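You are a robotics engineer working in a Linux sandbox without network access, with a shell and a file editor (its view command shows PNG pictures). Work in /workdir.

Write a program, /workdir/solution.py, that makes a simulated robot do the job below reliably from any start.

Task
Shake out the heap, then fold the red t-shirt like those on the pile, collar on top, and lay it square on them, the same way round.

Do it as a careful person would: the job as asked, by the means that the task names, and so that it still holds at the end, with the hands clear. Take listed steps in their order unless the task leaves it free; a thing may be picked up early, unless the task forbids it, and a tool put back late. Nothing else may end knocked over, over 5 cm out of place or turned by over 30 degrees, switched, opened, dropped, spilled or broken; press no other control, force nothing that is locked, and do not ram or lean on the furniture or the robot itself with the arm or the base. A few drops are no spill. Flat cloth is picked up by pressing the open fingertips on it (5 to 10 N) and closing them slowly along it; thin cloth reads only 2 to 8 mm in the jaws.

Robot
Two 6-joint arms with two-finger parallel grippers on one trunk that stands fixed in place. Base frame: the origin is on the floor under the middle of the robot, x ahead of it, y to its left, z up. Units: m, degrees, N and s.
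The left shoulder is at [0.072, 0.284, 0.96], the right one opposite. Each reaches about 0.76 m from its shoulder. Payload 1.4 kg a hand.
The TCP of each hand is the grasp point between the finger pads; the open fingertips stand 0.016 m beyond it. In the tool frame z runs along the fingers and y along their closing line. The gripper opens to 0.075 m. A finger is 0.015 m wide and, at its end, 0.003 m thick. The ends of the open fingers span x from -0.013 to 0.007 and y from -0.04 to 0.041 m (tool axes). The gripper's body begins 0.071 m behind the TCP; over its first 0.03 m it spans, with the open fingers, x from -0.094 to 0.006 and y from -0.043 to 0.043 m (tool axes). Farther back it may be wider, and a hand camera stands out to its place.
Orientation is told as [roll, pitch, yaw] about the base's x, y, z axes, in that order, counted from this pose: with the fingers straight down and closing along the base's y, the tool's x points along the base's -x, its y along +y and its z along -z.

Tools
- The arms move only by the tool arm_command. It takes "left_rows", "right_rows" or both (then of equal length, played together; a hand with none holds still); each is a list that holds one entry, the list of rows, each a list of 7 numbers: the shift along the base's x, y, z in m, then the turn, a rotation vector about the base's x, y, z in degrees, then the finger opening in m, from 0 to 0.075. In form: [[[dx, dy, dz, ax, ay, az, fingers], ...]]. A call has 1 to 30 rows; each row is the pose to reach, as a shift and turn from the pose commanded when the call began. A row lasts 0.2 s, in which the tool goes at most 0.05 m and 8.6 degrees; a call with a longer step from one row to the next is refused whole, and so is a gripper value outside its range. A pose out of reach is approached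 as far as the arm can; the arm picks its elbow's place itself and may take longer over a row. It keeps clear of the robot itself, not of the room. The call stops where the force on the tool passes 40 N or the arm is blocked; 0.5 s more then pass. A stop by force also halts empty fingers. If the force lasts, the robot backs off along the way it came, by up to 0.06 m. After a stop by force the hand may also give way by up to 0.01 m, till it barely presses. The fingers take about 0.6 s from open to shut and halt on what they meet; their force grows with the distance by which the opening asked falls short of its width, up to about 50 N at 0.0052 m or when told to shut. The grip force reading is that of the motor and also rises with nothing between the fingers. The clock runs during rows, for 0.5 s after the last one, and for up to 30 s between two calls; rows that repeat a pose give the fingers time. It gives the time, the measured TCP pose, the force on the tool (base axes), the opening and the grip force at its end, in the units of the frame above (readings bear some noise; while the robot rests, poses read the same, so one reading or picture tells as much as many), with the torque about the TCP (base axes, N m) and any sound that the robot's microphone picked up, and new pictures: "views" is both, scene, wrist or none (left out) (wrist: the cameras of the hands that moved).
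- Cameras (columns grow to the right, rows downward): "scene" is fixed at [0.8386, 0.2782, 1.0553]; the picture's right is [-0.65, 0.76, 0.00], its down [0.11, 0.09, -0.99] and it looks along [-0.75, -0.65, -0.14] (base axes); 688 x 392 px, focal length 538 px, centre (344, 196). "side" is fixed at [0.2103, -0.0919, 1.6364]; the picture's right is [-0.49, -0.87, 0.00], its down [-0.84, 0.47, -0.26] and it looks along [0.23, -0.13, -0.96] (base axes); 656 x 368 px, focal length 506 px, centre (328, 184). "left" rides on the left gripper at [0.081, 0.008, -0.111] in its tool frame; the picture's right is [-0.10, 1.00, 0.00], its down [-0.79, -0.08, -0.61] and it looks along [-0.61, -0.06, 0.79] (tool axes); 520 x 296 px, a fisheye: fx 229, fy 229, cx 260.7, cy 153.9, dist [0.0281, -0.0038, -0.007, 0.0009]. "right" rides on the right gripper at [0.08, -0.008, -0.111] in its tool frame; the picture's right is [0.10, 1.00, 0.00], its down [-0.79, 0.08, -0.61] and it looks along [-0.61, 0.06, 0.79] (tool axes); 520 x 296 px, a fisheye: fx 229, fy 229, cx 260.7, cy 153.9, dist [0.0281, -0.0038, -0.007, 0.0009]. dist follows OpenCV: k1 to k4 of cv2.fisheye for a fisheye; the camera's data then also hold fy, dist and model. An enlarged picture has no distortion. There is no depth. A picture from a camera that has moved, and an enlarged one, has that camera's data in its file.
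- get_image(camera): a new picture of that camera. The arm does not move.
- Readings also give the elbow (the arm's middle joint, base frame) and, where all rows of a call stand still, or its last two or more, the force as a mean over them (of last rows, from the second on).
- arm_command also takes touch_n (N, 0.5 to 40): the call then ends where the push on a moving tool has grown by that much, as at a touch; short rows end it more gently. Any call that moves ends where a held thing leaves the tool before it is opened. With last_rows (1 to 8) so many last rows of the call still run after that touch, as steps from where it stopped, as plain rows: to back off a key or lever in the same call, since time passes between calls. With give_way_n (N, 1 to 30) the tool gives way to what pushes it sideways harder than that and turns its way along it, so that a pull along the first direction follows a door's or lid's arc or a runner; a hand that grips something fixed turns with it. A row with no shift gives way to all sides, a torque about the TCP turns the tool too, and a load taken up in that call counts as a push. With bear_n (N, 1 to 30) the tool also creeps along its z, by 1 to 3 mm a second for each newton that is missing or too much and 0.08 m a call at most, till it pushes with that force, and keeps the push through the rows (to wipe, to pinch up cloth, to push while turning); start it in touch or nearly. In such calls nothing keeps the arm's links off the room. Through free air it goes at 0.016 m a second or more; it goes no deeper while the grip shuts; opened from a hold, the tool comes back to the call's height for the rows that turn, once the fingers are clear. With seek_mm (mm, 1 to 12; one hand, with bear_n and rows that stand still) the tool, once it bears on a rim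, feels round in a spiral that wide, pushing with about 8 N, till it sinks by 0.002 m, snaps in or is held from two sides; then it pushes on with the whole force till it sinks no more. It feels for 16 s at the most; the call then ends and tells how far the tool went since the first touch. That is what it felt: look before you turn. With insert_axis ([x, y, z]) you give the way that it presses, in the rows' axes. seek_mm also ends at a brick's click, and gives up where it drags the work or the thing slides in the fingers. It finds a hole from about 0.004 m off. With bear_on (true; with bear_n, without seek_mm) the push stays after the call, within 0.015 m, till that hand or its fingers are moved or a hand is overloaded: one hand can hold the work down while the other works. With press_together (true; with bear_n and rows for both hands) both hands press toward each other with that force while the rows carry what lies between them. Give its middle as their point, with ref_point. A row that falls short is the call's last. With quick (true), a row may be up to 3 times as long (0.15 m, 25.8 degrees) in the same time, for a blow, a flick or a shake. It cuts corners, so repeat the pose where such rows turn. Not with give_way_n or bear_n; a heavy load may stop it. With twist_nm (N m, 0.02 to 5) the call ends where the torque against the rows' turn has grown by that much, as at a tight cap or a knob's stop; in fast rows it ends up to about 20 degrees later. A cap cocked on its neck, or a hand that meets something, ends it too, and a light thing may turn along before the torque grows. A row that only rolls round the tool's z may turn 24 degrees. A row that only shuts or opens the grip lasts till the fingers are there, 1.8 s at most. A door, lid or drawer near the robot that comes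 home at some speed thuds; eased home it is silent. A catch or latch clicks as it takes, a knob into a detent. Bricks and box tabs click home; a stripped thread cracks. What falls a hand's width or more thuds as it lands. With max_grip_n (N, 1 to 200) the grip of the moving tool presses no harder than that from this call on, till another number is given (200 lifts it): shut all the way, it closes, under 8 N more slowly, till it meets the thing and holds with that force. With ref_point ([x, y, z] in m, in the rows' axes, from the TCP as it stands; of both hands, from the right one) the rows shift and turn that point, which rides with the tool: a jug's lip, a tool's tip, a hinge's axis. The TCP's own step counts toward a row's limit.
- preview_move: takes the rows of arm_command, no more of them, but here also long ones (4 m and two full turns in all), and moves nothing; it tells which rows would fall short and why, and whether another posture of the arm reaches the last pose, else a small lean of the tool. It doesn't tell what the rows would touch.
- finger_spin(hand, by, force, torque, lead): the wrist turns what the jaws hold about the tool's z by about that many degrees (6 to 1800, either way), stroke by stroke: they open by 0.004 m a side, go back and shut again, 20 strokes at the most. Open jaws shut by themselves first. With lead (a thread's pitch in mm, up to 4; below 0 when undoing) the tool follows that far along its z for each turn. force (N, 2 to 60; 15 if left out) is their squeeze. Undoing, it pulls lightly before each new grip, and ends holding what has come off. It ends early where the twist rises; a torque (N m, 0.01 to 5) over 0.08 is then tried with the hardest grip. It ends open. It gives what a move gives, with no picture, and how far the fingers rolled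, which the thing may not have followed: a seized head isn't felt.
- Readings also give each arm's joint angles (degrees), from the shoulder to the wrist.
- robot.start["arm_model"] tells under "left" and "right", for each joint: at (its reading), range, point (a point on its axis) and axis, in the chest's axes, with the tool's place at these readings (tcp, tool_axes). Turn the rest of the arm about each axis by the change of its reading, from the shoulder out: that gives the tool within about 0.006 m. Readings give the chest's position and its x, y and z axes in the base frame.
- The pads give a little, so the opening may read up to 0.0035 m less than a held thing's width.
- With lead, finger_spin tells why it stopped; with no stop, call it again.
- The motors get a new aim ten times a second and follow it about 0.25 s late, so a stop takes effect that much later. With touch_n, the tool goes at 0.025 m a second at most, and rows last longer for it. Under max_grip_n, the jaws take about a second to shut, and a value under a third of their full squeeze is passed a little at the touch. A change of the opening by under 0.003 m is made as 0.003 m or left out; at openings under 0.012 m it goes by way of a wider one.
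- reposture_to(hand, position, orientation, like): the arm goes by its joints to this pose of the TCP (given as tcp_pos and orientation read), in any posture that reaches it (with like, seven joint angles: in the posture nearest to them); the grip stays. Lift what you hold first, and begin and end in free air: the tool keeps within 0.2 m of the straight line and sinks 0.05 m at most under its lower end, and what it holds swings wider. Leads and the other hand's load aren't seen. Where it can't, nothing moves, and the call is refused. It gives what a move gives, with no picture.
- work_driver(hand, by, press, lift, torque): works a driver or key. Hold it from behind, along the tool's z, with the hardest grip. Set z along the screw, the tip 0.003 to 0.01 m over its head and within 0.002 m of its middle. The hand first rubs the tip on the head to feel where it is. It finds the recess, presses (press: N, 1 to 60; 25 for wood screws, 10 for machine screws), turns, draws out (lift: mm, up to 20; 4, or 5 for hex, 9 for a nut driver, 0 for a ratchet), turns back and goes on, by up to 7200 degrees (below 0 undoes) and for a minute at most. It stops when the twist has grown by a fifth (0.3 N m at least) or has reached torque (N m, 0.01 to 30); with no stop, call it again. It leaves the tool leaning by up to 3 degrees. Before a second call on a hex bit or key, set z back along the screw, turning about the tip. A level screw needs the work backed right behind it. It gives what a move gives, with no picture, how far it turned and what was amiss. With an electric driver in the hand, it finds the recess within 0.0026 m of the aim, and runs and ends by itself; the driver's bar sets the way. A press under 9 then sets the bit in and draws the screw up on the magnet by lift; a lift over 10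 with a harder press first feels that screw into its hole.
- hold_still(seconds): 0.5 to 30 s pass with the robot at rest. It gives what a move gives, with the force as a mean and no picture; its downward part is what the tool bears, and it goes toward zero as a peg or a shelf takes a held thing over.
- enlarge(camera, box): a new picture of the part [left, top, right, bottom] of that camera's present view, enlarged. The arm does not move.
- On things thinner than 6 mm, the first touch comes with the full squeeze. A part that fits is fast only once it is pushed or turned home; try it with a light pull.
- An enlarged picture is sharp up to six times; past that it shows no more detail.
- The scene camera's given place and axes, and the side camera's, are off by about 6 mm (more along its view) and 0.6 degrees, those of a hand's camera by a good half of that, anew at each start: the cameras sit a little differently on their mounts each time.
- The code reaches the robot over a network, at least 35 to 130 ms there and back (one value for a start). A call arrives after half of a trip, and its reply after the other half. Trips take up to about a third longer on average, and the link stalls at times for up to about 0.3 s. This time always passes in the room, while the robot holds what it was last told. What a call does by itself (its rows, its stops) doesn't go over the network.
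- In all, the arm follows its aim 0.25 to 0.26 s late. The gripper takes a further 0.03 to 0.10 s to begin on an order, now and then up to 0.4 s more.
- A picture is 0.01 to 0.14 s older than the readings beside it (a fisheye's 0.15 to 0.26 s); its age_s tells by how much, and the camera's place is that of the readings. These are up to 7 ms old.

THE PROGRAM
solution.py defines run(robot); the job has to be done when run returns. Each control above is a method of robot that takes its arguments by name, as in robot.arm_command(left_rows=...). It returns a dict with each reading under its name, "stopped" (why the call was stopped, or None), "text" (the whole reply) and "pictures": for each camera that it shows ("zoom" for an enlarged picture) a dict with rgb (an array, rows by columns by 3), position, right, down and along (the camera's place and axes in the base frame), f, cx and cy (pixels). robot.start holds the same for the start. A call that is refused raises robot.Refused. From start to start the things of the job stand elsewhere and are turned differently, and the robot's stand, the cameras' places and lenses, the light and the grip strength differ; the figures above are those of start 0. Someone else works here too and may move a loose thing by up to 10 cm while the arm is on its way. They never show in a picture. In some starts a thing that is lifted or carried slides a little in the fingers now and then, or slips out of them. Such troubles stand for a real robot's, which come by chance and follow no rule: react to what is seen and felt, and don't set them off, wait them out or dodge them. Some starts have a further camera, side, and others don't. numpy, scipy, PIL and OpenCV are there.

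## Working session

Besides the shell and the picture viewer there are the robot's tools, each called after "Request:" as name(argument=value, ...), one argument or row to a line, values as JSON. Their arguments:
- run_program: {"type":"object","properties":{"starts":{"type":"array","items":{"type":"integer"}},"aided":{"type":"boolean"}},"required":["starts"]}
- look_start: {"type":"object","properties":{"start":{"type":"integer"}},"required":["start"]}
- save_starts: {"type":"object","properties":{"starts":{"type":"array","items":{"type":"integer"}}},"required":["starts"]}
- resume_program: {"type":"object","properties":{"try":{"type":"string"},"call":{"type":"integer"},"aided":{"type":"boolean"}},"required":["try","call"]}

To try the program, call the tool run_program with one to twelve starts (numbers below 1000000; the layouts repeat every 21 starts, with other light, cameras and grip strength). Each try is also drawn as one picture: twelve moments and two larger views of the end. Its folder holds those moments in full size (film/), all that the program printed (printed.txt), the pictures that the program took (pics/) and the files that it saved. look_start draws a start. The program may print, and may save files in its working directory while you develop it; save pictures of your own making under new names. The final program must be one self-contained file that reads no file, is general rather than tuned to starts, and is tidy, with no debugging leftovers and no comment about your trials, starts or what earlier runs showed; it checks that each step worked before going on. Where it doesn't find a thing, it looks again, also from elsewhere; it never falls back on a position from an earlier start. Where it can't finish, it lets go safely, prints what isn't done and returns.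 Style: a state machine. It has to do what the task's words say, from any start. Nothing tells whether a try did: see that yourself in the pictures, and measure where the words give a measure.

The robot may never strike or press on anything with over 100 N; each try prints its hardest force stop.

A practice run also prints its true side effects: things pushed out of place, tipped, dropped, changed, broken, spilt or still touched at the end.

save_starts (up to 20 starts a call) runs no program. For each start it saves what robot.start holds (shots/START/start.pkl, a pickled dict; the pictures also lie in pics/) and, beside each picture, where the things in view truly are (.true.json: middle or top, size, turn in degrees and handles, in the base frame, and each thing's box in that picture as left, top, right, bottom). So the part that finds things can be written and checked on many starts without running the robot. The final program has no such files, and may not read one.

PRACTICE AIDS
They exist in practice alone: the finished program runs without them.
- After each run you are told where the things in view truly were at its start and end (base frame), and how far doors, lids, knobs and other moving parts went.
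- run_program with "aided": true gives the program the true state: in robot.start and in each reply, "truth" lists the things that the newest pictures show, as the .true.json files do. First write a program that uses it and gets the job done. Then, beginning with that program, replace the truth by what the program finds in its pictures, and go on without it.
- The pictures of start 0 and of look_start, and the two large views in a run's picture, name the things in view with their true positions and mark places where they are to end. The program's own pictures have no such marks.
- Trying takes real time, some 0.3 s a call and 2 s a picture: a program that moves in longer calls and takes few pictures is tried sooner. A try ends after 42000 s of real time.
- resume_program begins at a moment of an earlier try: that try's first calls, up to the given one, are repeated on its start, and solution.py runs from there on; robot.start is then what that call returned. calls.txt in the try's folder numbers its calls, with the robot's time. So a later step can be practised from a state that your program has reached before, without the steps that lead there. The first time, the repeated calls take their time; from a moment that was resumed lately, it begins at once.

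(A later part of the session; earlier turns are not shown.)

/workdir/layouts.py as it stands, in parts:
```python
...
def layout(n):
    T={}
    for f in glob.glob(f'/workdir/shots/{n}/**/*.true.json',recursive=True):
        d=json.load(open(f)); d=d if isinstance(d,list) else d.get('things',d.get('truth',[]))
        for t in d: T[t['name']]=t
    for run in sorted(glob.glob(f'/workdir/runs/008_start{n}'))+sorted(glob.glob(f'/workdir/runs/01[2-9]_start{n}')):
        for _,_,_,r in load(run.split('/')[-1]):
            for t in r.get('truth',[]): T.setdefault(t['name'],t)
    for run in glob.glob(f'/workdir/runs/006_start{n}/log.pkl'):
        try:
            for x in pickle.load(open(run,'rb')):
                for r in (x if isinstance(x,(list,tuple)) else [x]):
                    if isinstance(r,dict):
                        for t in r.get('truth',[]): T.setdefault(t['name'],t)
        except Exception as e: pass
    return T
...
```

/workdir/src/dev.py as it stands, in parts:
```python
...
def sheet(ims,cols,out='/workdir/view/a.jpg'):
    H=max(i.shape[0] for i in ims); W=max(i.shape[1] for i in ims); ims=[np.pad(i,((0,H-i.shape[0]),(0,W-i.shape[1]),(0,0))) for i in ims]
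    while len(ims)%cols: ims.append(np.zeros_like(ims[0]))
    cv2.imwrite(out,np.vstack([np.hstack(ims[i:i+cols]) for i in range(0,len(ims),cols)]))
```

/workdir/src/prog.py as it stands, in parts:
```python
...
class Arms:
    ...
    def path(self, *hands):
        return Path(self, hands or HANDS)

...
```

```bash
cd /workdir && cp solution.py exp/e5.py; rm -f view/a.jpg; grep -E "^stroke|miss|Trouble" runs/024_start13/log.txt | cut -c1-190; grep "^#" runs/024_start13/log.txt | cut -d' ' -f1-3 | tr '\n' ' '; python3 - <<'EOF'
import sys,glob; sys.path.insert(0,'/workdir/src')
from dev import *
ims=[cv2.imread(f) for f in sorted(glob.glob('/workdir/runs/024_start13/top*.png'))[:-1]+['/workdir/runs/024_start13/final.png']]
sheet(ims,3)
EOF
```

```text
stroke [ 0.571 -0.627 21.   ] [ 0.074 -0.025] pred [  0.424  -0.426 118.15 ] true ([0.477, -0.429, 0.771], 136.0) ([0.487, -0.428, 0.75], 133.0)
stroke [  0.477  -0.429 136.   ] [-0.04  -0.046] pred [  0.461  -0.276 177.144] true ([0.459, -0.291, 0.771], 179.0) ([0.462, -0.282, 0.75], 176.0)
miss []
stroke [  0.459  -0.291 179.   ] [-0.068 -0.054] pred [ 0.443 -0.532 70.14 ] true ([0.47, -0.53, 0.771], 81.0) ([0.483, -0.534, 0.75], 79.0)
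stroke [ 0.47 -0.53 81.  ] [ 0.076 -0.01 ] pred [ 0.578 -0.635 26.097] true ([0.577, -0.55, 0.771], 31.0) ([0.578, -0.561, 0.75], 28.0)
stroke [ 0.577 -0.55  31.   ] [ 0.006 -0.049] pred [ 0.572 -0.625 20.899] true ([0.578, -0.549, 0.771], 25.0) ([0.579, -0.559, 0.75], 23.0)
stroke [ 0.578 -0.549 25.   ] [-0.008 -0.041] pred [ 0.572 -0.625 20.899] true ([0.572, -0.543, 0.771], 20.0) ([0.573, -0.549, 0.75], 18.0)
#1 t175.9 4s #2 t182.7 13s #3 t188.7 30s #4 t195.4 32s #5 t196.8 5s #6 t200.0 9s #7 t214.1 280s #8 t216.4 56s #9 t219.2 49s #10 t222.8 82s #11 t228.7 98s #13 t235.8 148s #14 t239.9 213s #15 t244.8 17s #17 t251.9 147s #18 t254.2 76s #19 t259.6 143s #20 t264.9 160s #21 t268.8 11s 
```

View /workdir/view/a.jpg

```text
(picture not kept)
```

```bash
cd /workdir
sed -i "s#+sorted(glob.glob(f'/workdir/runs/01\[2-9\]_start{n}'))##" layouts.py && python3 layouts.py; ls runs/024_start13/; cut -c1-120 runs/024_start13/log.txt | sed -n '2,8p'
```

```text
 0 heap [0.406, -0.313] tray [0.591, 0.096] -113 pile [ 0.468 -0.65 ] ax 2 az -41 r near 0.46 mid 0.54 far 0.63
 1 heap [0.344, -0.327] tray [0.528, 0.086] -66 pile [ 0.466 -0.735] ax 20 az -47 r near 0.56 mid 0.60 far 0.65
 2 heap [0.344, -0.377] tray [0.493, 0.007] -101 pile [ 0.556 -0.815] ax -31 az -46 r near 0.60 mid 0.72 far 0.83
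 3 heap [0.344, -0.377] tray [0.524, -0.006] -72 pile [ 0.557 -0.794] ax 27 az -45 r near 0.67 mid 0.70 far 0.74
 4 heap [0.456, -0.313] tray [0.662, 0.085] -67 pile [ 0.556 -0.779] ax 20 az -44 r near 0.65 mid 0.69 far 0.75
 5 heap [0.406, -0.313] tray [0.61, 0.062] -76 pile [ 0.502 -0.759] ax 28 az -46 r near 0.62 mid 0.64 far 0.68
 6 heap [0.406, -0.363] tray [0.51, 0.041] -60 pile [ 0.523 -0.758] ax 17 az -45 r near 0.61 mid 0.65 far 0.71
 7 heap [0.306, -0.363] tray [0.421, 0.017] -108 pile [ 0.463 -0.747] ax -11 az -48 r near 0.51 mid 0.60 far 0.70
 8 heap [0.294, -0.327] tray [0.456, 0.084] -67 pile [ 0.401 -0.653] ax -20 az -46 r near 0.39 mid 0.49 far 0.60
 9 heap [0.344, -0.327] tray [0.526, 0.038] -81 pile [ 0.624 -0.702] ax -24 az -35 r near 0.58 mid 0.69 far 0.81
10 heap [0.444, -0.327] tray [0.657, 0.076] -59 pile [ 0.553 -0.8  ] ax -7 az -45 r near 0.62 mid 0.70 far 0.80
11 heap [0.406, -0.313] tray [0.533, 0.119] -116 pile [ 0.682 -0.698] ax 4 az -33 r near 0.65 mid 0.74 far 0.83
12 heap [0.294, -0.277] tray [0.477, 0.136] -109 pile [ 0.437 -0.66 ] ax 22 az -44 r near 0.49 mid 0.52 far 0.58
13 heap [0.356, -0.263] tray [0.487, 0.104] -97 pile [ 0.571 -0.627] ax 21 az -33 r near 0.55 mid 0.61 far 0.68
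14 heap [0.294, -0.377] tray [0.484, -0.007] -91 pile [ 0.455 -0.719] ax -15 az -47 r near 0.48 mid 0.58 far 0.68
15 heap [0.294, -0.277] tray [0.475, 0.137] -116 pile [ 0.534 -0.721] ax 18 az -42 r near 0.58 mid 0.63 far 0.70
16 heap [0.356, -0.313] tray [0.535, 0.071] -106
17 heap [0.356, -0.363] tray [0.545, 0.054] -77
18 heap [0.506, -0.263] tray ?
19 heap [0.356, -0.313] tray [0.466, 0.053] -65
20 heap [0.406, -0.313] tray [0.589, 0.086] -87
calls.txt
film
film.png
final.png
log.txt
pics
printed.txt
rec.pkl
solution.py
top0.png
top1.png
top2.png
#2 t182.7 13s | r [ 0.641 -0.621  0.801] F[ 3 -2  0] w0.0 g39 
#3 t188.7 30s | r [ 0.405 -0.351  0.874] F[-1 -1 -2] w0.0 g39 
stroke [ 0.571 -0.627 21.   ] [ 0.074 -0.025] pred [  0.424  -0.426 118.15 ] true ([0.477, -0.429, 0.771], 136.0) ([0.48
#4 t195.4 32s | r [ 0.496 -0.238  0.81 ] F[-3 -1 -1] w0.0 g40 
#5 t196.8 5s | r [ 0.498 -0.237  0.871] F[-2  0 -2] w0.0 g39 
stroke [  0.477  -0.429 136.   ] [-0.04  -0.046] pred [  0.461  -0.276 177.144] true ([0.459, -0.291, 0.771], 179.0) ([0
#6 t200.0 9s | l [0.454 0.084 0.869] F[0 1 2] w50.4 g0 | r [ 0.441 -0.185  0.864] F[ 6  1 -1] w50.4 g0 
```

```bash
cd /workdir && ls && wc -l src/*.py exp/*.py && nproc
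```

```text
build.py
calib_an.py
coll.py
exp
fake.py
hand_masks.pkl
layouts.py
mont.py
pics
res.py
runs
shots
show.py
solution.py
src
start0
top.py
view
vs2.py
vsearch.py
  194 src/base.py
   39 src/dev.py
   91 src/e_common.py
  141 src/p1_geom.py
  107 src/p2_arms.py
  257 src/p3_cam.py
   74 src/p4_things.py
   57 src/p5_moves.py
   81 src/p6_pile.py
  717 src/prog.py
   64 exp/e2.py
   10 exp/e3.py
   27 exp/e4.py
   33 exp/e5.py
   83 exp/e_common_016.py
 1975 total
2
```

```bash
cd /workdir && cat src/p1_geom.py src/p2_arms.py
```

```text
"""Shake out a red t-shirt, fold it like those on the pile and lay it on them."""
import cv2
import numpy as np
from scipy.ndimage import map_coordinates
from scipy.optimize import least_squares, minimize
from scipy.spatial.transform import Rotation

HANDS = ('left', 'right')
TABLE_Z = 0.74
UP = np.array([0., 0., 1.])


class Trouble(Exception):
    """A step did not work; the message says how."""


# ---------------------------------------------------------------- geometry

def rx(a):
    c, s = np.cos(np.radians(a)), np.sin(np.radians(a))
    return np.array([[1, 0, 0], [0, c, -s], [0, s, c]])


def ry(a):
    c, s = np.cos(np.radians(a)), np.sin(np.radians(a))
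    return np.array([[c, 0, s], [0, 1, 0], [-s, 0, c]])


def rz(a):
    c, s = np.cos(np.radians(a)), np.sin(np.radians(a))
    return np.array([[c, -s, 0], [s, c, 0], [0, 0, 1]])


def to_rotvec(R):
    return Rotation.from_matrix(R).as_rotvec(degrees=True)


def from_rotvec(v):
    return Rotation.from_rotvec(v, degrees=True).as_matrix()


def heading(v):
    return float(np.degrees(np.arctan2(v[1], v[0])))


def wrap(a, period=360):
    return (a + period / 2) % period - period / 2


def unit(v):
    return v / np.linalg.norm(v, axis=-1, keepdims=True)


def at_height(xy, z):
    xy = np.asarray(xy, float)[..., :2]
    return np.concatenate([xy, np.full(xy.shape[:-1] + (1,), z)], -1)


class Frame:
    """A place and heading on the table: u runs along the heading, v to its left."""

    def __init__(self, x, y, angle):
        self.origin, self.angle = np.array([x, y], float), float(angle)
        self.axes = rz(angle)[:2, :2]

    def world(self, uv):
        return self.origin + np.asarray(uv, float) @ self.axes.T

    def local(self, xy):
        return (np.asarray(xy, float)[..., :2] - self.origin) @ self.axes


# -------------------------------------------------------------- kinematics

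DOWN = np.diag([-1., 1., -1.])
SIDE = {'left': 1., 'right': -1.}
BASE = {'left': np.array([0.06, 0.3, 0.96]), 'right': np.array([0.06, -0.3, 0.96])}
UPPER_ARM, FOREARM, FOREARM_RISE, WRIST_LINK = 0.264, 0.245, 0.06, 0.074
WRIST_TO_TCP = np.array([0.044, 0., 0.1663])
FINGERTIP = 0.016
JOINT_LOW = np.array([-148., -88., 18., -88., 2., -118.])
JOINT_HIGH = np.array([173., 118., 175., 88., 178., 118.])


def tool(yaw=0., lean=0., roll=0.):
    """Fingers down, leaned towards the heading `yaw`, closing across it unless rolled."""
    return rz(yaw) @ ry(-lean) @ rz(roll) @ DOWN


def forward(hand, q):
    s = -SIDE[hand]
    R = rz(s * q[0])
    p = BASE[hand] + R @ [0.02, 0, 0]
    R = R @ ry(q[1])
    p = p + R @ [0, 0, UPPER_ARM]
    R = R @ ry(q[2] - 90)
    p = p + R @ [FOREARM, 0, FOREARM_RISE]
    R = R @ ry(q[3] - 90)
    p = p + R @ [0, 0, -WRIST_LINK]
    R = R @ rx(-s * (q[4] - 90)) @ rz(-s * q[5]) @ DOWN
    return p + R @ WRIST_TO_TCP, R


def inverse(hand, p, R):
    s = -SIDE[hand]
    w = p - R @ WRIST_TO_TCP - BASE[hand]
    azimuth = heading(w)
    M = rz(-azimuth) @ R @ DOWN
    pitch = np.arctan2(M[0, 2], M[2, 2])
    swing = np.degrees(np.arcsin(np.clip(-M[1, 2], -1, 1)))
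    roll = np.degrees(np.arctan2(M[1, 0], M[1, 1]))
    x = np.hypot(w[0], w[1]) - 0.02 + WRIST_LINK * np.sin(pitch)
    z = w[2] + WRIST_LINK * np.cos(pitch)
    fore = np.hypot(FOREARM, FOREARM_RISE)
    c = (x * x + z * z - UPPER_ARM ** 2 - fore ** 2) / (2 * UPPER_ARM * fore)
    if abs(c) > 1:
        return None
    bend = np.arccos(c)
    q2 = np.degrees(np.arctan2(x, z) - np.arctan2(fore * np.sin(bend), UPPER_ARM + fore * c))
    q3 = np.degrees(bend + np.arctan2(FOREARM_RISE, FOREARM))
    return np.array([s * azimuth, q2, q3, np.degrees(pitch) - q2 - q3 + 180, 90 - s * swing, -s * roll])


def slack(hand, p, R):
    """Degrees left to the nearest joint limit; negative when the pose is out of reach."""
    q = inverse(hand, np.asarray(p, float), R)
    return -99. if q is None else min((q - JOINT_LOW).min(), (JOINT_HIGH - q).min())


def within_reach(hand, p, R):
    """The pose itself or, if it lies just beyond the arm's reach, the nearest one towards the shoulder."""
    inward = unit(BASE[hand] - p + R @ WRIST_TO_TCP)
    for distance in np.arange(0, 0.06, 0.002):
        if inverse(hand, p + (distance - 0.003) * inward, R) is not None and slack(hand, p + distance * inward, R) > 0.5:
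            return p + distance * inward, R
    return p, R


def read_pose(reply, hand):
    turn = Rotation.from_euler('xyz', reply[hand + '_orientation'], degrees=True)
    return np.array(reply[hand + '_tcp_pos']), turn.as_matrix() @ DOWN


def leaning(hand, p, yaw=0., lean=0., roll=0., room=4., limits=(-30, 110)):
    """The pose at p whose lean is nearest to the wished one and within reach."""
    p = np.array(p, float)
    for trial in sorted(range(limits[0], limits[1] + 1, 2), key=lambda t: abs(t - lean)):
        R = tool(yaw, trial, roll)
        if slack(hand, p, R) > room:
            return p, R
    raise Trouble(f'the {hand} hand cannot reach {np.round(p, 2)}')


# ------------------------------------------------------------------ motion

class Arms:
    """Keeps the commanded poses and sends rows to the robot."""

    def __init__(self, robot):
        self.robot, self.reply = robot, robot.start
        self.aim = {h: read_pose(self.reply, h) for h in HANDS}
        self.opening = {h: self.width(h) if self.width(h) > 0.015 else 0. for h in HANDS}

    def width(self, hand):
        return min(self.reply[hand + '_gripper_width'], 0.075)

    def path(self, *hands):
        return Path(self, hands or HANDS)

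    def play(self, rows, views=None, **options):
        count = len(next(iter(rows.values())))
        for first in range(0, count, 30):
            part = {h: r[first:first + 30] for h, r in rows.items()}
            arguments = {h + '_rows': [[[*map(float, p - self.aim[h][0]), *map(float, to_rotvec(R @ self.aim[h][1].T)),
                                         float(opening)] for p, R, opening in r]] for h, r in part.items()}
            if views and first + 30 >= count:
                arguments['views'] = views
            try:
                self.reply = self.robot.arm_command(**arguments, **options)
            except self.robot.Refused as refusal:
                raise Trouble(f'a move was refused: {refusal}')
            short = next((line for line in self.reply['text'].splitlines() if 'out of reach' in line), None)
            cut = self.reply['stopped'] or short
            for h, r in part.items():
                self.aim[h] = read_pose(self.reply, h) if cut else r[-1][:2]
                self.opening[h] = r[-1][2]
                if cut:
                    self.opening[h] = self.width(h) if self.width(h) > 0.02 or r[0][2] > 0 else 0.
            if cut and not ('touch_n' in options and self.reply['stopped']):
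                raise Trouble(cut)
            if cut:
                break
        return self.reply


class Path:
    """Rows for one or both hands, put together stretch by stretch."""

    def __init__(self, arms, hands):
        self.arms, self.rows = arms, {h: [] for h in hands}
        self.at, self.opening = dict(arms.aim), dict(arms.opening)

    @staticmethod
    def _between(hand, start, goal, count, by_joints):
        """Poses along the straight line or, if so wished or that leaves the reach, along the joints' way."""
        steps = np.arange(1, count + 1) / count
        turn = to_rotvec(goal[1] @ start[1].T)
        line = [within_reach(hand, start[0] + (goal[0] - start[0]) * s, from_rotvec(turn * s) @ start[1]) for s in steps]
        a, b = inverse(hand, *start), inverse(hand, *goal)
        if a is None or b is None or not by_joints and all(slack(hand, *pose) > 0.4 for pose in line):
            return line
        return [forward(hand, a + (b - a) * s) for s in steps]

    def to(self, goals, step=0.047, turn=8.3, rows=1, by_joints=False, opening=None):
        """Move the given hands together, in as few rows as the step and turn per row allow."""
        goals = {h: within_reach(h, np.array(g[0], float), g[1]) for h, g in goals.items()}
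        while True:
            poses = {h: self._between(h, self.at[h], g, rows, by_joints) for h, g in goals.items()}
            need = max([max(np.linalg.norm(b[0] - a[0]) / step, np.linalg.norm(to_rotvec(b[1] @ a[1].T)) / turn)
                        for h in poses for a, b in zip([self.at[h]] + poses[h], poses[h])], default=0)
            if need <= 1 or rows > 90:
                break
            rows = max(rows + 1, int(rows * need))
        for h in self.rows:
            begin = self.opening[h]
            if h in goals:
                self.at[h] = goals[h]
                self.opening[h] = begin if opening is None else opening
            widths = np.linspace(begin, self.opening[h], rows + 1)[1:]
            self.rows[h] += [(*pose, w) for pose, w in zip(poses.get(h, [self.at[h]] * rows), widths)]
        return self

    def by(self, shift, hands=None, **how):
        return self.to({h: (self.at[h][0] + shift, self.at[h][1]) for h in hands or self.rows}, **how)

    def wait(self, rows=1):
        return self.to({}, rows=rows)

    def fingers(self, opening, hands=None):
        """Set the opening for the rows that follow."""
        self.opening.update({h: opening for h in hands or self.rows})
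        return self

    def run(self, **options):
        rows, self.rows = self.rows, {h: [] for h in self.rows}
        reply = self.arms.play(rows, **options)
        self.at, self.opening = dict(self.arms.aim), dict(self.arms.opening)
        return reply
```

```bash
cd /workdir && cat src/p3_cam.py src/p4_things.py src/p5_moves.py
```

```text
# ----------------------------------------------------------------- cameras

class View:
    """A picture with its camera, which may be turned about the fingertips to correct it."""

    def __init__(self, picture, hand, reply):
        self.picture, self.rgb, self.hand = picture, picture['rgb'], hand
        self.pivot, R = read_pose(reply, hand)
        azimuth = heading(self.pivot - R @ WRIST_TO_TCP - BASE[hand])
        pitch_axis = rz(azimuth)[:, 1]
        self.wrist_axes = np.array([pitch_axis, unit(np.cross(pitch_axis, R[:, 2])), R[:, 2]]).T
        self.clear = clear_of_hand(picture, reply[hand + '_gripper_width'])
        self.correct(np.zeros(3))

    def correct(self, turn, shift=0.):
        c, R = self.picture, from_rotvec(turn)
        self.turn, self.shift = turn, shift
        self.position = self.pivot + R @ (c['position'] - self.pivot) + shift
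        self.axes = R @ np.array([c['right'], c['down'], c['along']]).T
        return self

    def _distort(self, angle):
        k, a = self.picture['dist'], angle * angle
        return 1 + a * (k[0] + a * (k[1] + a * (k[2] + a * k[3])))

    def project(self, points):
        c = self.picture
        x, y, z = np.moveaxis((np.asarray(points, float) - self.position) @ self.axes, -1, 0)
        if 'dist' in c:
            r = np.hypot(x, y) + 1e-12
            angle = np.arctan2(r, z)
            scale = angle * self._distort(np.minimum(angle, 1.4)) / r
        else:
            scale = 1 / np.maximum(z, 1e-6)
        return np.stack([c['cx'] + c['f'] * scale * x, c['cy'] + c.get('fy', c['f']) * scale * y], -1)

    def rays(self, pixels):
        c = self.picture
        x = (pixels[..., 0] - c['cx']) / c['f']
        y = (pixels[..., 1] - c['cy']) / c.get('fy', c['f'])
        z = np.ones_like(x)
        if 'dist' in c:
            angle = r = np.hypot(x, y) + 1e-12
            for _ in range(6):
                angle = r / self._distort(angle)
            z = r / np.tan(angle)
        return unit(np.stack([x, y, z], -1)) @ self.axes.T

    def on_plane(self, pixels, z):
        d = self.rays(np.asarray(pixels, float))
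        return self.position + d * ((z - self.position[2]) / d[..., 2])[..., None]


def sample(image, pixels, order=1):
    return map_coordinates(image, [pixels[..., 1], pixels[..., 0]], order=order)


def clear_of_hand(picture, opening):
    """Mask of the pixels that neither the gripper nor the lens's rim covers."""
    mask = np.zeros(picture['rgb'].shape[:2], np.uint8)
    if 'dist' not in picture:
        return mask + 1
    cv2.circle(mask, (260, 154), 250, 1, -1)
    mask[:2] = mask[-2:] = 0
    for s in (-1, 1):
        finger = np.array([(-14, 108), (14, 108), (100, 215), (100, 296), (-14, 296)], float)
        finger[:, 0] = 260 + s * (finger[:, 0] + 760 * opening)
        cv2.fillPoly(mask, [finger.astype(np.int32)], 0)
    mask[212:, 130:395] = 0
    return mask


def table_colour(view):
    """The table top's colour as this camera shows it."""
    pixels = view.project(at_height(np.mgrid[0.42:0.8:0.02, -0.9:0.28:0.02].reshape(2, -1).T, TABLE_Z))
    pixels = pixels[sample(view.clear, pixels, 0) > 0].astype(int)
    colours = view.rgb[pixels[:, 1], pixels[:, 0]].astype(float)
    return np.median(colours[colours[:, 2] >= np.median(colours[:, 2])], 0) if len(colours) > 30 else None


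class TableEdges:
    """The table's near edge (0) and left edge (1) as one hand-camera view shows them."""

    INWARD = np.array([[1., 0, 0], [0, -1, 0]])

    def __init__(self, view, white):
        self.view = view
        rgb = cv2.GaussianBlur(view.rgb.astype(np.float32), (0, 0), 0.9) / white
        light = rgb.mean(2)
        likeness = light - 1.5 * (rgb.max(2) - rgb.min(2))
        self.likeness = np.minimum(likeness / np.percentile(likeness[view.clear > 0], 85), 1.2)
        self.on_table = np.clip((self.likeness - 0.5) / 0.15, 0, 1) * view.clear
        self.rays = [np.zeros((0, 3))] * 2

    def _line(self, edge, offset, span, slope, count):
        """Pixels along an edge and the pixel directions that lead onto the table."""
        along = np.linspace(*span, count)
        across = np.asarray(offset)[..., None] + np.asarray(slope)[..., None] * (along - np.mean(span))
        along = np.broadcast_to(along, across.shape)
        points = at_height(np.stack([along, across] if edge else [across, along], -1), TABLE_Z)
        pixels = self.view.project(points)
        normal = unit(np.gradient(pixels, axis=-2))[..., ::-1] * [1, -1]
        inward = self.view.project(points + 0.003 * self.INWARD[edge]) - pixels
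        return pixels, normal * np.sign((normal * inward).sum(-1, keepdims=True))

    def search(self, edge, limits, span, most_slope):
        """Find the edge among the lines within these limits; returns its offset, or None."""
        offset, slope = np.meshgrid(np.arange(*limits, 0.003), np.arange(-most_slope, most_slope, 0.008))
        pixels, inward = self._line(edge, offset, span, slope, 50)
        inner, outer = pixels + 2.5 * inward, pixels - 2.5 * inward
        step = np.clip(sample(self.likeness, inner) - sample(self.likeness, outer), 0, 0.25)
        weight = sample(self.on_table, inner) * sample(self.on_table, pixels + 10 * inward)
        strength = (step * weight * sample(self.view.clear, outer, 0)).mean(-1)
        best = np.unravel_index(strength.argmax(), strength.shape)
        if strength[best] > 0.035:
            self._trace(edge, *self._line(edge, offset[best], span, slope[best], 100))
            return offset[best]

    def _trace(self, edge, pixels, inward):
        """Keep the rays through the steepest steps close to a line."""
        s = np.arange(-4.5, 4.51, 0.5)
        across = pixels[:, None] + s[:, None] * inward[:, None]
        profile = sample(self.likeness, across)
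        step = profile[:, 4:] - profile[:, :-4]
        rows, best = np.arange(len(step)), step.argmax(1).clip(1, step.shape[1] - 2)
        a, b, c = (step[rows, best + i] for i in (-1, 0, 1))
        found = pixels + (s[2:-2][best] + 0.25 * (a - c) / np.minimum(a - 2 * b + c, -1e-6))[:, None] * inward
        good = (b > 0.06) & (b >= a) & (b >= c) & (sample(self.view.clear, across, 0).min(1) > 0)
        self.rays[edge] = self.view.rays(found[good & (sample(self.on_table, across[:, -1]) > 0.5)]) @ self.view.axes

    def misfit(self, corner):
        """How far, in pixels, the traced edges lie off those through the table's corner."""
        normals = unit(np.cross(at_height(corner, TABLE_Z) - self.view.position, np.cross(self.INWARD, UP)))
        return np.concatenate([r @ self.view.axes.T @ n for r, n in zip(self.rays, normals)]) * self.view.picture['f']


def robust_fit(misfits, priors, start):
    """Least squares that lets go of outliers among the misfits (pixels)."""
    x = np.array(start, float)
    for scale in (4., 0.7):
        def errors(y):
            m = misfits(y)
            return np.r_[0.5 * np.sign(m) * np.sqrt(np.log1p((m / scale) ** 2)), priors(y)]
        x = least_squares(errors, x, max_nfev=30).x
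    misfits(x)
    return x


class Eyes:
    """Takes hand-camera pictures and corrects their cameras by the table's edges.

    The hands are truly turned a few degrees off their readings, about the fingertips.
    """

    def __init__(self, robot):
        self.robot = robot
        self.wrist_error = {h: np.zeros(3) for h in HANDS}
        self.white, self.corner, self.seen = {}, None, []

    def view(self, reply, hand):
        view = View(reply['pictures'][hand], hand, reply)
        return view.correct(view.wrist_axes @ self.wrist_error[hand])

    def calibrate(self, reply):
        """Add this reply's pictures to those that fix the table's near left corner and the wrists' errors."""
        for hand in HANDS:
            if hand in reply['pictures']:
                view = self.view(reply, hand)
                white = self.white.get(hand, table_colour(view))
                if white is not None:
                    self.white[hand] = white
                    self.seen.append(TableEdges(view, white))
                    self._find_edges(self.seen[-1], 0.05)
        if self.corner is None:
            return False

        def misfits(x):
            for edges, own in zip(self.seen, x[8:].reshape(-1, 6)):
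                wrist = x[2:8].reshape(2, 3)[HANDS.index(edges.view.hand)]
                edges.view.correct(edges.view.wrist_axes @ wrist + own[:3], own[3:] / 1000)
            return np.concatenate([edges.misfit(self.corner + x[:2] / 1000) for edges in self.seen])

        spread = np.r_[100, 100, [2.5, 1.5, 3.5] * 2, [0.7, 0.7, 0.7, 3, 3, 3] * len(self.seen)]
        x = robust_fit(misfits, lambda x: x / spread,
                       np.r_[0, 0, self.wrist_error['left'], self.wrist_error['right'], np.zeros(6 * len(self.seen))])
        self.corner = self.corner + x[:2] / 1000
        self.wrist_error = dict(zip(HANDS, x[2:8].reshape(2, 3)))
        return True

    def _find_edges(self, edges, doubt):
        y = edges.view.position[1]
        half = 1.6 * (edges.view.position[2] - TABLE_Z)
        span = max(y - half, -0.95), min(y + half, 0.28)
        if self.corner is None:
            near = edges.search(0, (0.12, 0.55), span, 0.16)
            left = near and edges.search(1, (0.15, 0.6), (near + 0.04, near + 0.45), 0.16)
            self.corner = np.array([near, left]) if left else None
        else:
            near, left = self.corner
            doubt_left = doubt * (1 + 2 * abs(left - y))
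            edges.search(0, (near - doubt, near + doubt), span, 3 * doubt)
            edges.search(1, (left - doubt_left, left + doubt_left), (near + 0.02, near + min(half, 0.55)), 3 * doubt)

    def survey(self, reply, hand):
        """A view from afar, set right by the table's edges in it."""
        view = self.view(reply, hand)
        edges, turn = TableEdges(view, self.white[hand]), view.turn
        self._find_edges(edges, 0.03)

        def misfits(x):
            view.correct(turn + x[:3], x[3:] / 1000)
            return edges.misfit(self.corner)

        robust_fit(misfits, lambda x: x / [0.8, 0.8, 0.8, 3, 3, 3], np.zeros(6))
        return view

    def enlarged(self, view, reply, points):
        """A sharper picture of these points from the camera that took the view."""
        pixels = view.project(points)
        size = view.rgb.shape[1::-1]
        low = np.clip(pixels.min(0), 0, np.subtract(size, 24))
        high = np.clip(pixels.max(0), low + 24, size)
        picture = self.robot.enlarge(camera=view.hand, box=[int(v) for v in (*low, *high)])['pictures']['zoom']
        return View(picture, view.hand, reply).correct(view.turn, view.shift)

    def top(self, view, z, box=(0.1, 1.05, -0.6, 0.45), cell=0.002):
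        return TopView(view, self.white[view.hand], z, box, cell)


class TopView:
    """A picture redrawn as a map of the plane at height z: rows run along x, columns along y."""

    def __init__(self, view, white, z, box, cell):
        self.view, self.z, self.cell, self.origin = view, z, cell, np.array([box[0], box[2]])
        self.points = np.moveaxis(np.mgrid[box[0]:box[1]:cell, box[2]:box[3]:cell], 0, -1)
        pixels = view.project(at_height(self.points, z)).astype(np.float32)
        self.rgb = (cv2.remap(view.rgb, pixels, None, cv2.INTER_CUBIC) + 3.) / (white + 3)
        self.clear = cv2.remap(view.clear, pixels, None, cv2.INTER_NEAREST) > 0
        r, g, b = np.moveaxis(np.log(cv2.GaussianBlur(self.rgb, (0, 0), 1.)), -1, 0)
        self.hue, self.chroma = np.degrees(np.arctan2(g - b, r - g)), np.hypot(g - b, r - g)

    def coloured(self, hues, chroma):
        mask = (self.hue > hues[0]) & (self.hue < hues[1]) & (self.chroma > chroma) & (self.rgb.max(2) > 0.15)
        return cv2.morphologyEx(mask.astype(np.uint8), cv2.MORPH_OPEN, np.ones((3, 3), np.uint8))

    def outline(self, mask):
        """The outline of the largest patch, as points on the table, and its area."""
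        contours = cv2.findContours(mask, cv2.RETR_EXTERNAL, cv2.CHAIN_APPROX_NONE)[0]
        if not contours:
            return np.zeros((0, 2)), 0.
        contour = max(contours, key=cv2.contourArea)
        return self.origin + contour[:, 0, ::-1] * self.cell, cv2.contourArea(contour) * self.cell ** 2

    def value(self, image, points, order=1):
        return sample(image, ((points - self.origin) / self.cell)[..., ::-1], order)


# ------------------------------------------------------------------ things

RED = (-15, 30), 0.33
CARDBOARD = (34, 63), 0.17
TRAY_HEIGHT = 0.055
PILE_TOP, SHIRT_ON_PILE = TABLE_Z + 0.042, 0.021


class Box(Frame):
    """A rectangle on the table; `half` holds half its length (along u) and half its width."""

    def __init__(self, x, y, angle, half):
        super().__init__(x, y, angle)
        self.half = np.array(half, float)

    def corners(self):
        return self.world(self.half * [(-1, -1), (1, -1), (1, 1), (-1, 1)])

    def turned_to(self, angle):
        """The same rectangle, described by the one of its four headings nearest to angle."""
        quarters = int(np.round(wrap(angle - self.angle) / 90))
        return Box(*self.origin, wrap(self.angle + 90 * quarters), self.half[::-1] if quarters % 2 else self.half)


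def outside(polygon, points):
    """Signed distance of points from a convex, anticlockwise polygon."""
    normals = unit(np.roll(polygon, -1, 0) - polygon)[:, ::-1] * [1, -1]
    return ((points[:, None] - polygon) * normals).sum(-1).max(1)


def fit_box(top, mask, depth):
    """The upright box with its top in the map's plane that has the mask's outline, and the misfit."""
    outline, area = top.outline(mask)
    if area < 0.015:
        return None, 1.
    (x, y), size, angle = cv2.minAreaRect(outline.astype(np.float32))
    outline = outline[top.value(cv2.erode(top.clear.astype(np.uint8), np.ones((5, 5))), outline, 0) > 0]
    if len(outline) < 100:
        return None, 1.
    eye = top.view.position
    shrink = (eye[2] - top.z) / (eye[2] - top.z + depth)

    def errors(p):
        rim = Box(*p[:3], p[3:]).corners()
        hull = np.vstack([rim, eye[:2] + (rim - eye[:2]) * shrink])
        return outside(hull[cv2.convexHull(hull.astype(np.float32), returnPoints=False)[:, 0]], outline)

    fit = least_squares(errors, [x, y, angle, size[0] / 2, size[1] / 2], loss='cauchy', f_scale=0.003,
                        x_scale=[1, 1, 400, 1, 1])
    return Box(*fit.x[:3], fit.x[3:]), float(np.percentile(abs(fit.fun), 70))


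def find_tray(eyes, view):
    near, left = eyes.corner
    top = eyes.top(view, TABLE_Z + TRAY_HEIGHT, (near - 0.05, near + 0.68, -0.75, left))
    mask = cv2.morphologyEx(top.coloured(*CARDBOARD), cv2.MORPH_CLOSE, np.ones((5, 5), np.uint8))
    tray, misfit = fit_box(top, mask, TRAY_HEIGHT)
    return tray.turned_to(0) if misfit < 0.005 and tray.half.min() > 0.07 else None


def pile_mask(top):
    """Cloth that is neither red nor cardboard."""
    return top.coloured((65, 181), 0.22) | top.coloured((-181, -60), 0.15)


def find_pile(eyes, view):
    near, left = eyes.corner
    top = eyes.top(view, PILE_TOP - 0.005, (near - 0.02, near + 0.66, left - 1.38, -0.4))
    pile, misfit = fit_box(top, top.coloured((65, 110), 0.25), SHIRT_ON_PILE - 0.01)
    if misfit > 0.008 or pile.half.min() < 0.07:
        return None
    return pile.turned_to(pile.angle + (90 if pile.half[1] > pile.half[0] else 0))


# ------------------------------------------------------------------- moves

SURVEY = forward('right', [51, -8, 50, 82, 105, -112])
ASIDE = {h: forward(h, [-10, 0, 55, 82, 90, 0]) for h in HANDS}


def fingertips_at(hand, point, yaw=0., free=20., lean=0., room=4.):
    """A pose with the fingertips at the point, closing across `yaw` give or take `free`, and fairly upright."""
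    options = [(abs(t - lean) + 30 * (d / max(free, 1)) ** 2, yaw + d, t)
               for d in np.arange(-free, free + 1, 5.) for t in range(-30, 47, 2)]
    for _, y, t in sorted(options):
        R = tool(y, t)
        p = np.asarray(point, float) - FINGERTIP * R[:, 2]
        if slack(hand, p, R) > room and slack(hand, p + 0.05 * UP, R) > 1:
            return p, R
    raise Trouble(f'the {hand} hand cannot reach {np.round(point, 2)}')


def press_depth(hand, p):
    """How far below the touch to aim for a light press: the farther out, the softer the arm."""
    return np.interp(np.linalg.norm((p - BASE[hand])[:2]), [0.3, 0.5], [0.008, 0.011])


def touch_down(path, poses):
    """Come down from above, slowly at the last, until the fingertips press."""
    path.to({h: (p + 0.05 * UP, R) for h, (p, R) in poses.items()}, by_joints=True)
    path.to({h: (p + 0.012 * UP, R) for h, (p, R) in poses.items()}, step=0.02)
    return path.to({h: (p - press_depth(h, p) * UP, R) for h, (p, R) in poses.items()}, rows=3).by(-0.0005 * UP)


def pinch(arms, poses, opening=0.04, lift=0.03):
    """Press the open fingertips on the cloth, close them along it and raise it a little."""
    path = touch_down(arms.path(*poses).fingers(opening), poses)
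    path.by(0.002 * UP, opening=0.014, rows=3).by(0.001 * UP, opening=0.).by(0.003 * UP, rows=3)
    path.by((lift + 0.005) * UP, step=0.02).run()
    return [h for h in poses if arms.width(h) < 0.0008]


def let_go(path, hands, opening=0.03, back=0.05):
    path.by(0.001 * UP, hands, opening=opening).by(0.002 * UP, hands, rows=2)
    return path.to({h: (path.at[h][0] - back * path.at[h][1][:, 2] + 0.02 * UP, path.at[h][1]) for h in hands}, step=0.03)


def crosswise(hand, point, axis, tilt=0., aside=20., room=4.):
    """A pose with the fingertips at the point that closes along `axis`.

    The fingers point towards the other hand, to keep the wrists apart, and forward by about `tilt`.
    """
    options = [(abs(t - tilt) + 0.7 * abs(inward - aside), t, inward) for t in range(-30, 91, 3) for inward in range(0, 66, 5)]
    for _, t, inward in sorted(options):
        R = rz(axis) @ ry(-t) @ tool(-90 * SIDE[hand], inward)
        p = np.asarray(point, float) - FINGERTIP * R[:, 2]
        if slack(hand, p, R) > room:
            return p, R
    raise Trouble(f'the {hand} hand cannot reach {np.round(point, 2)}')
```

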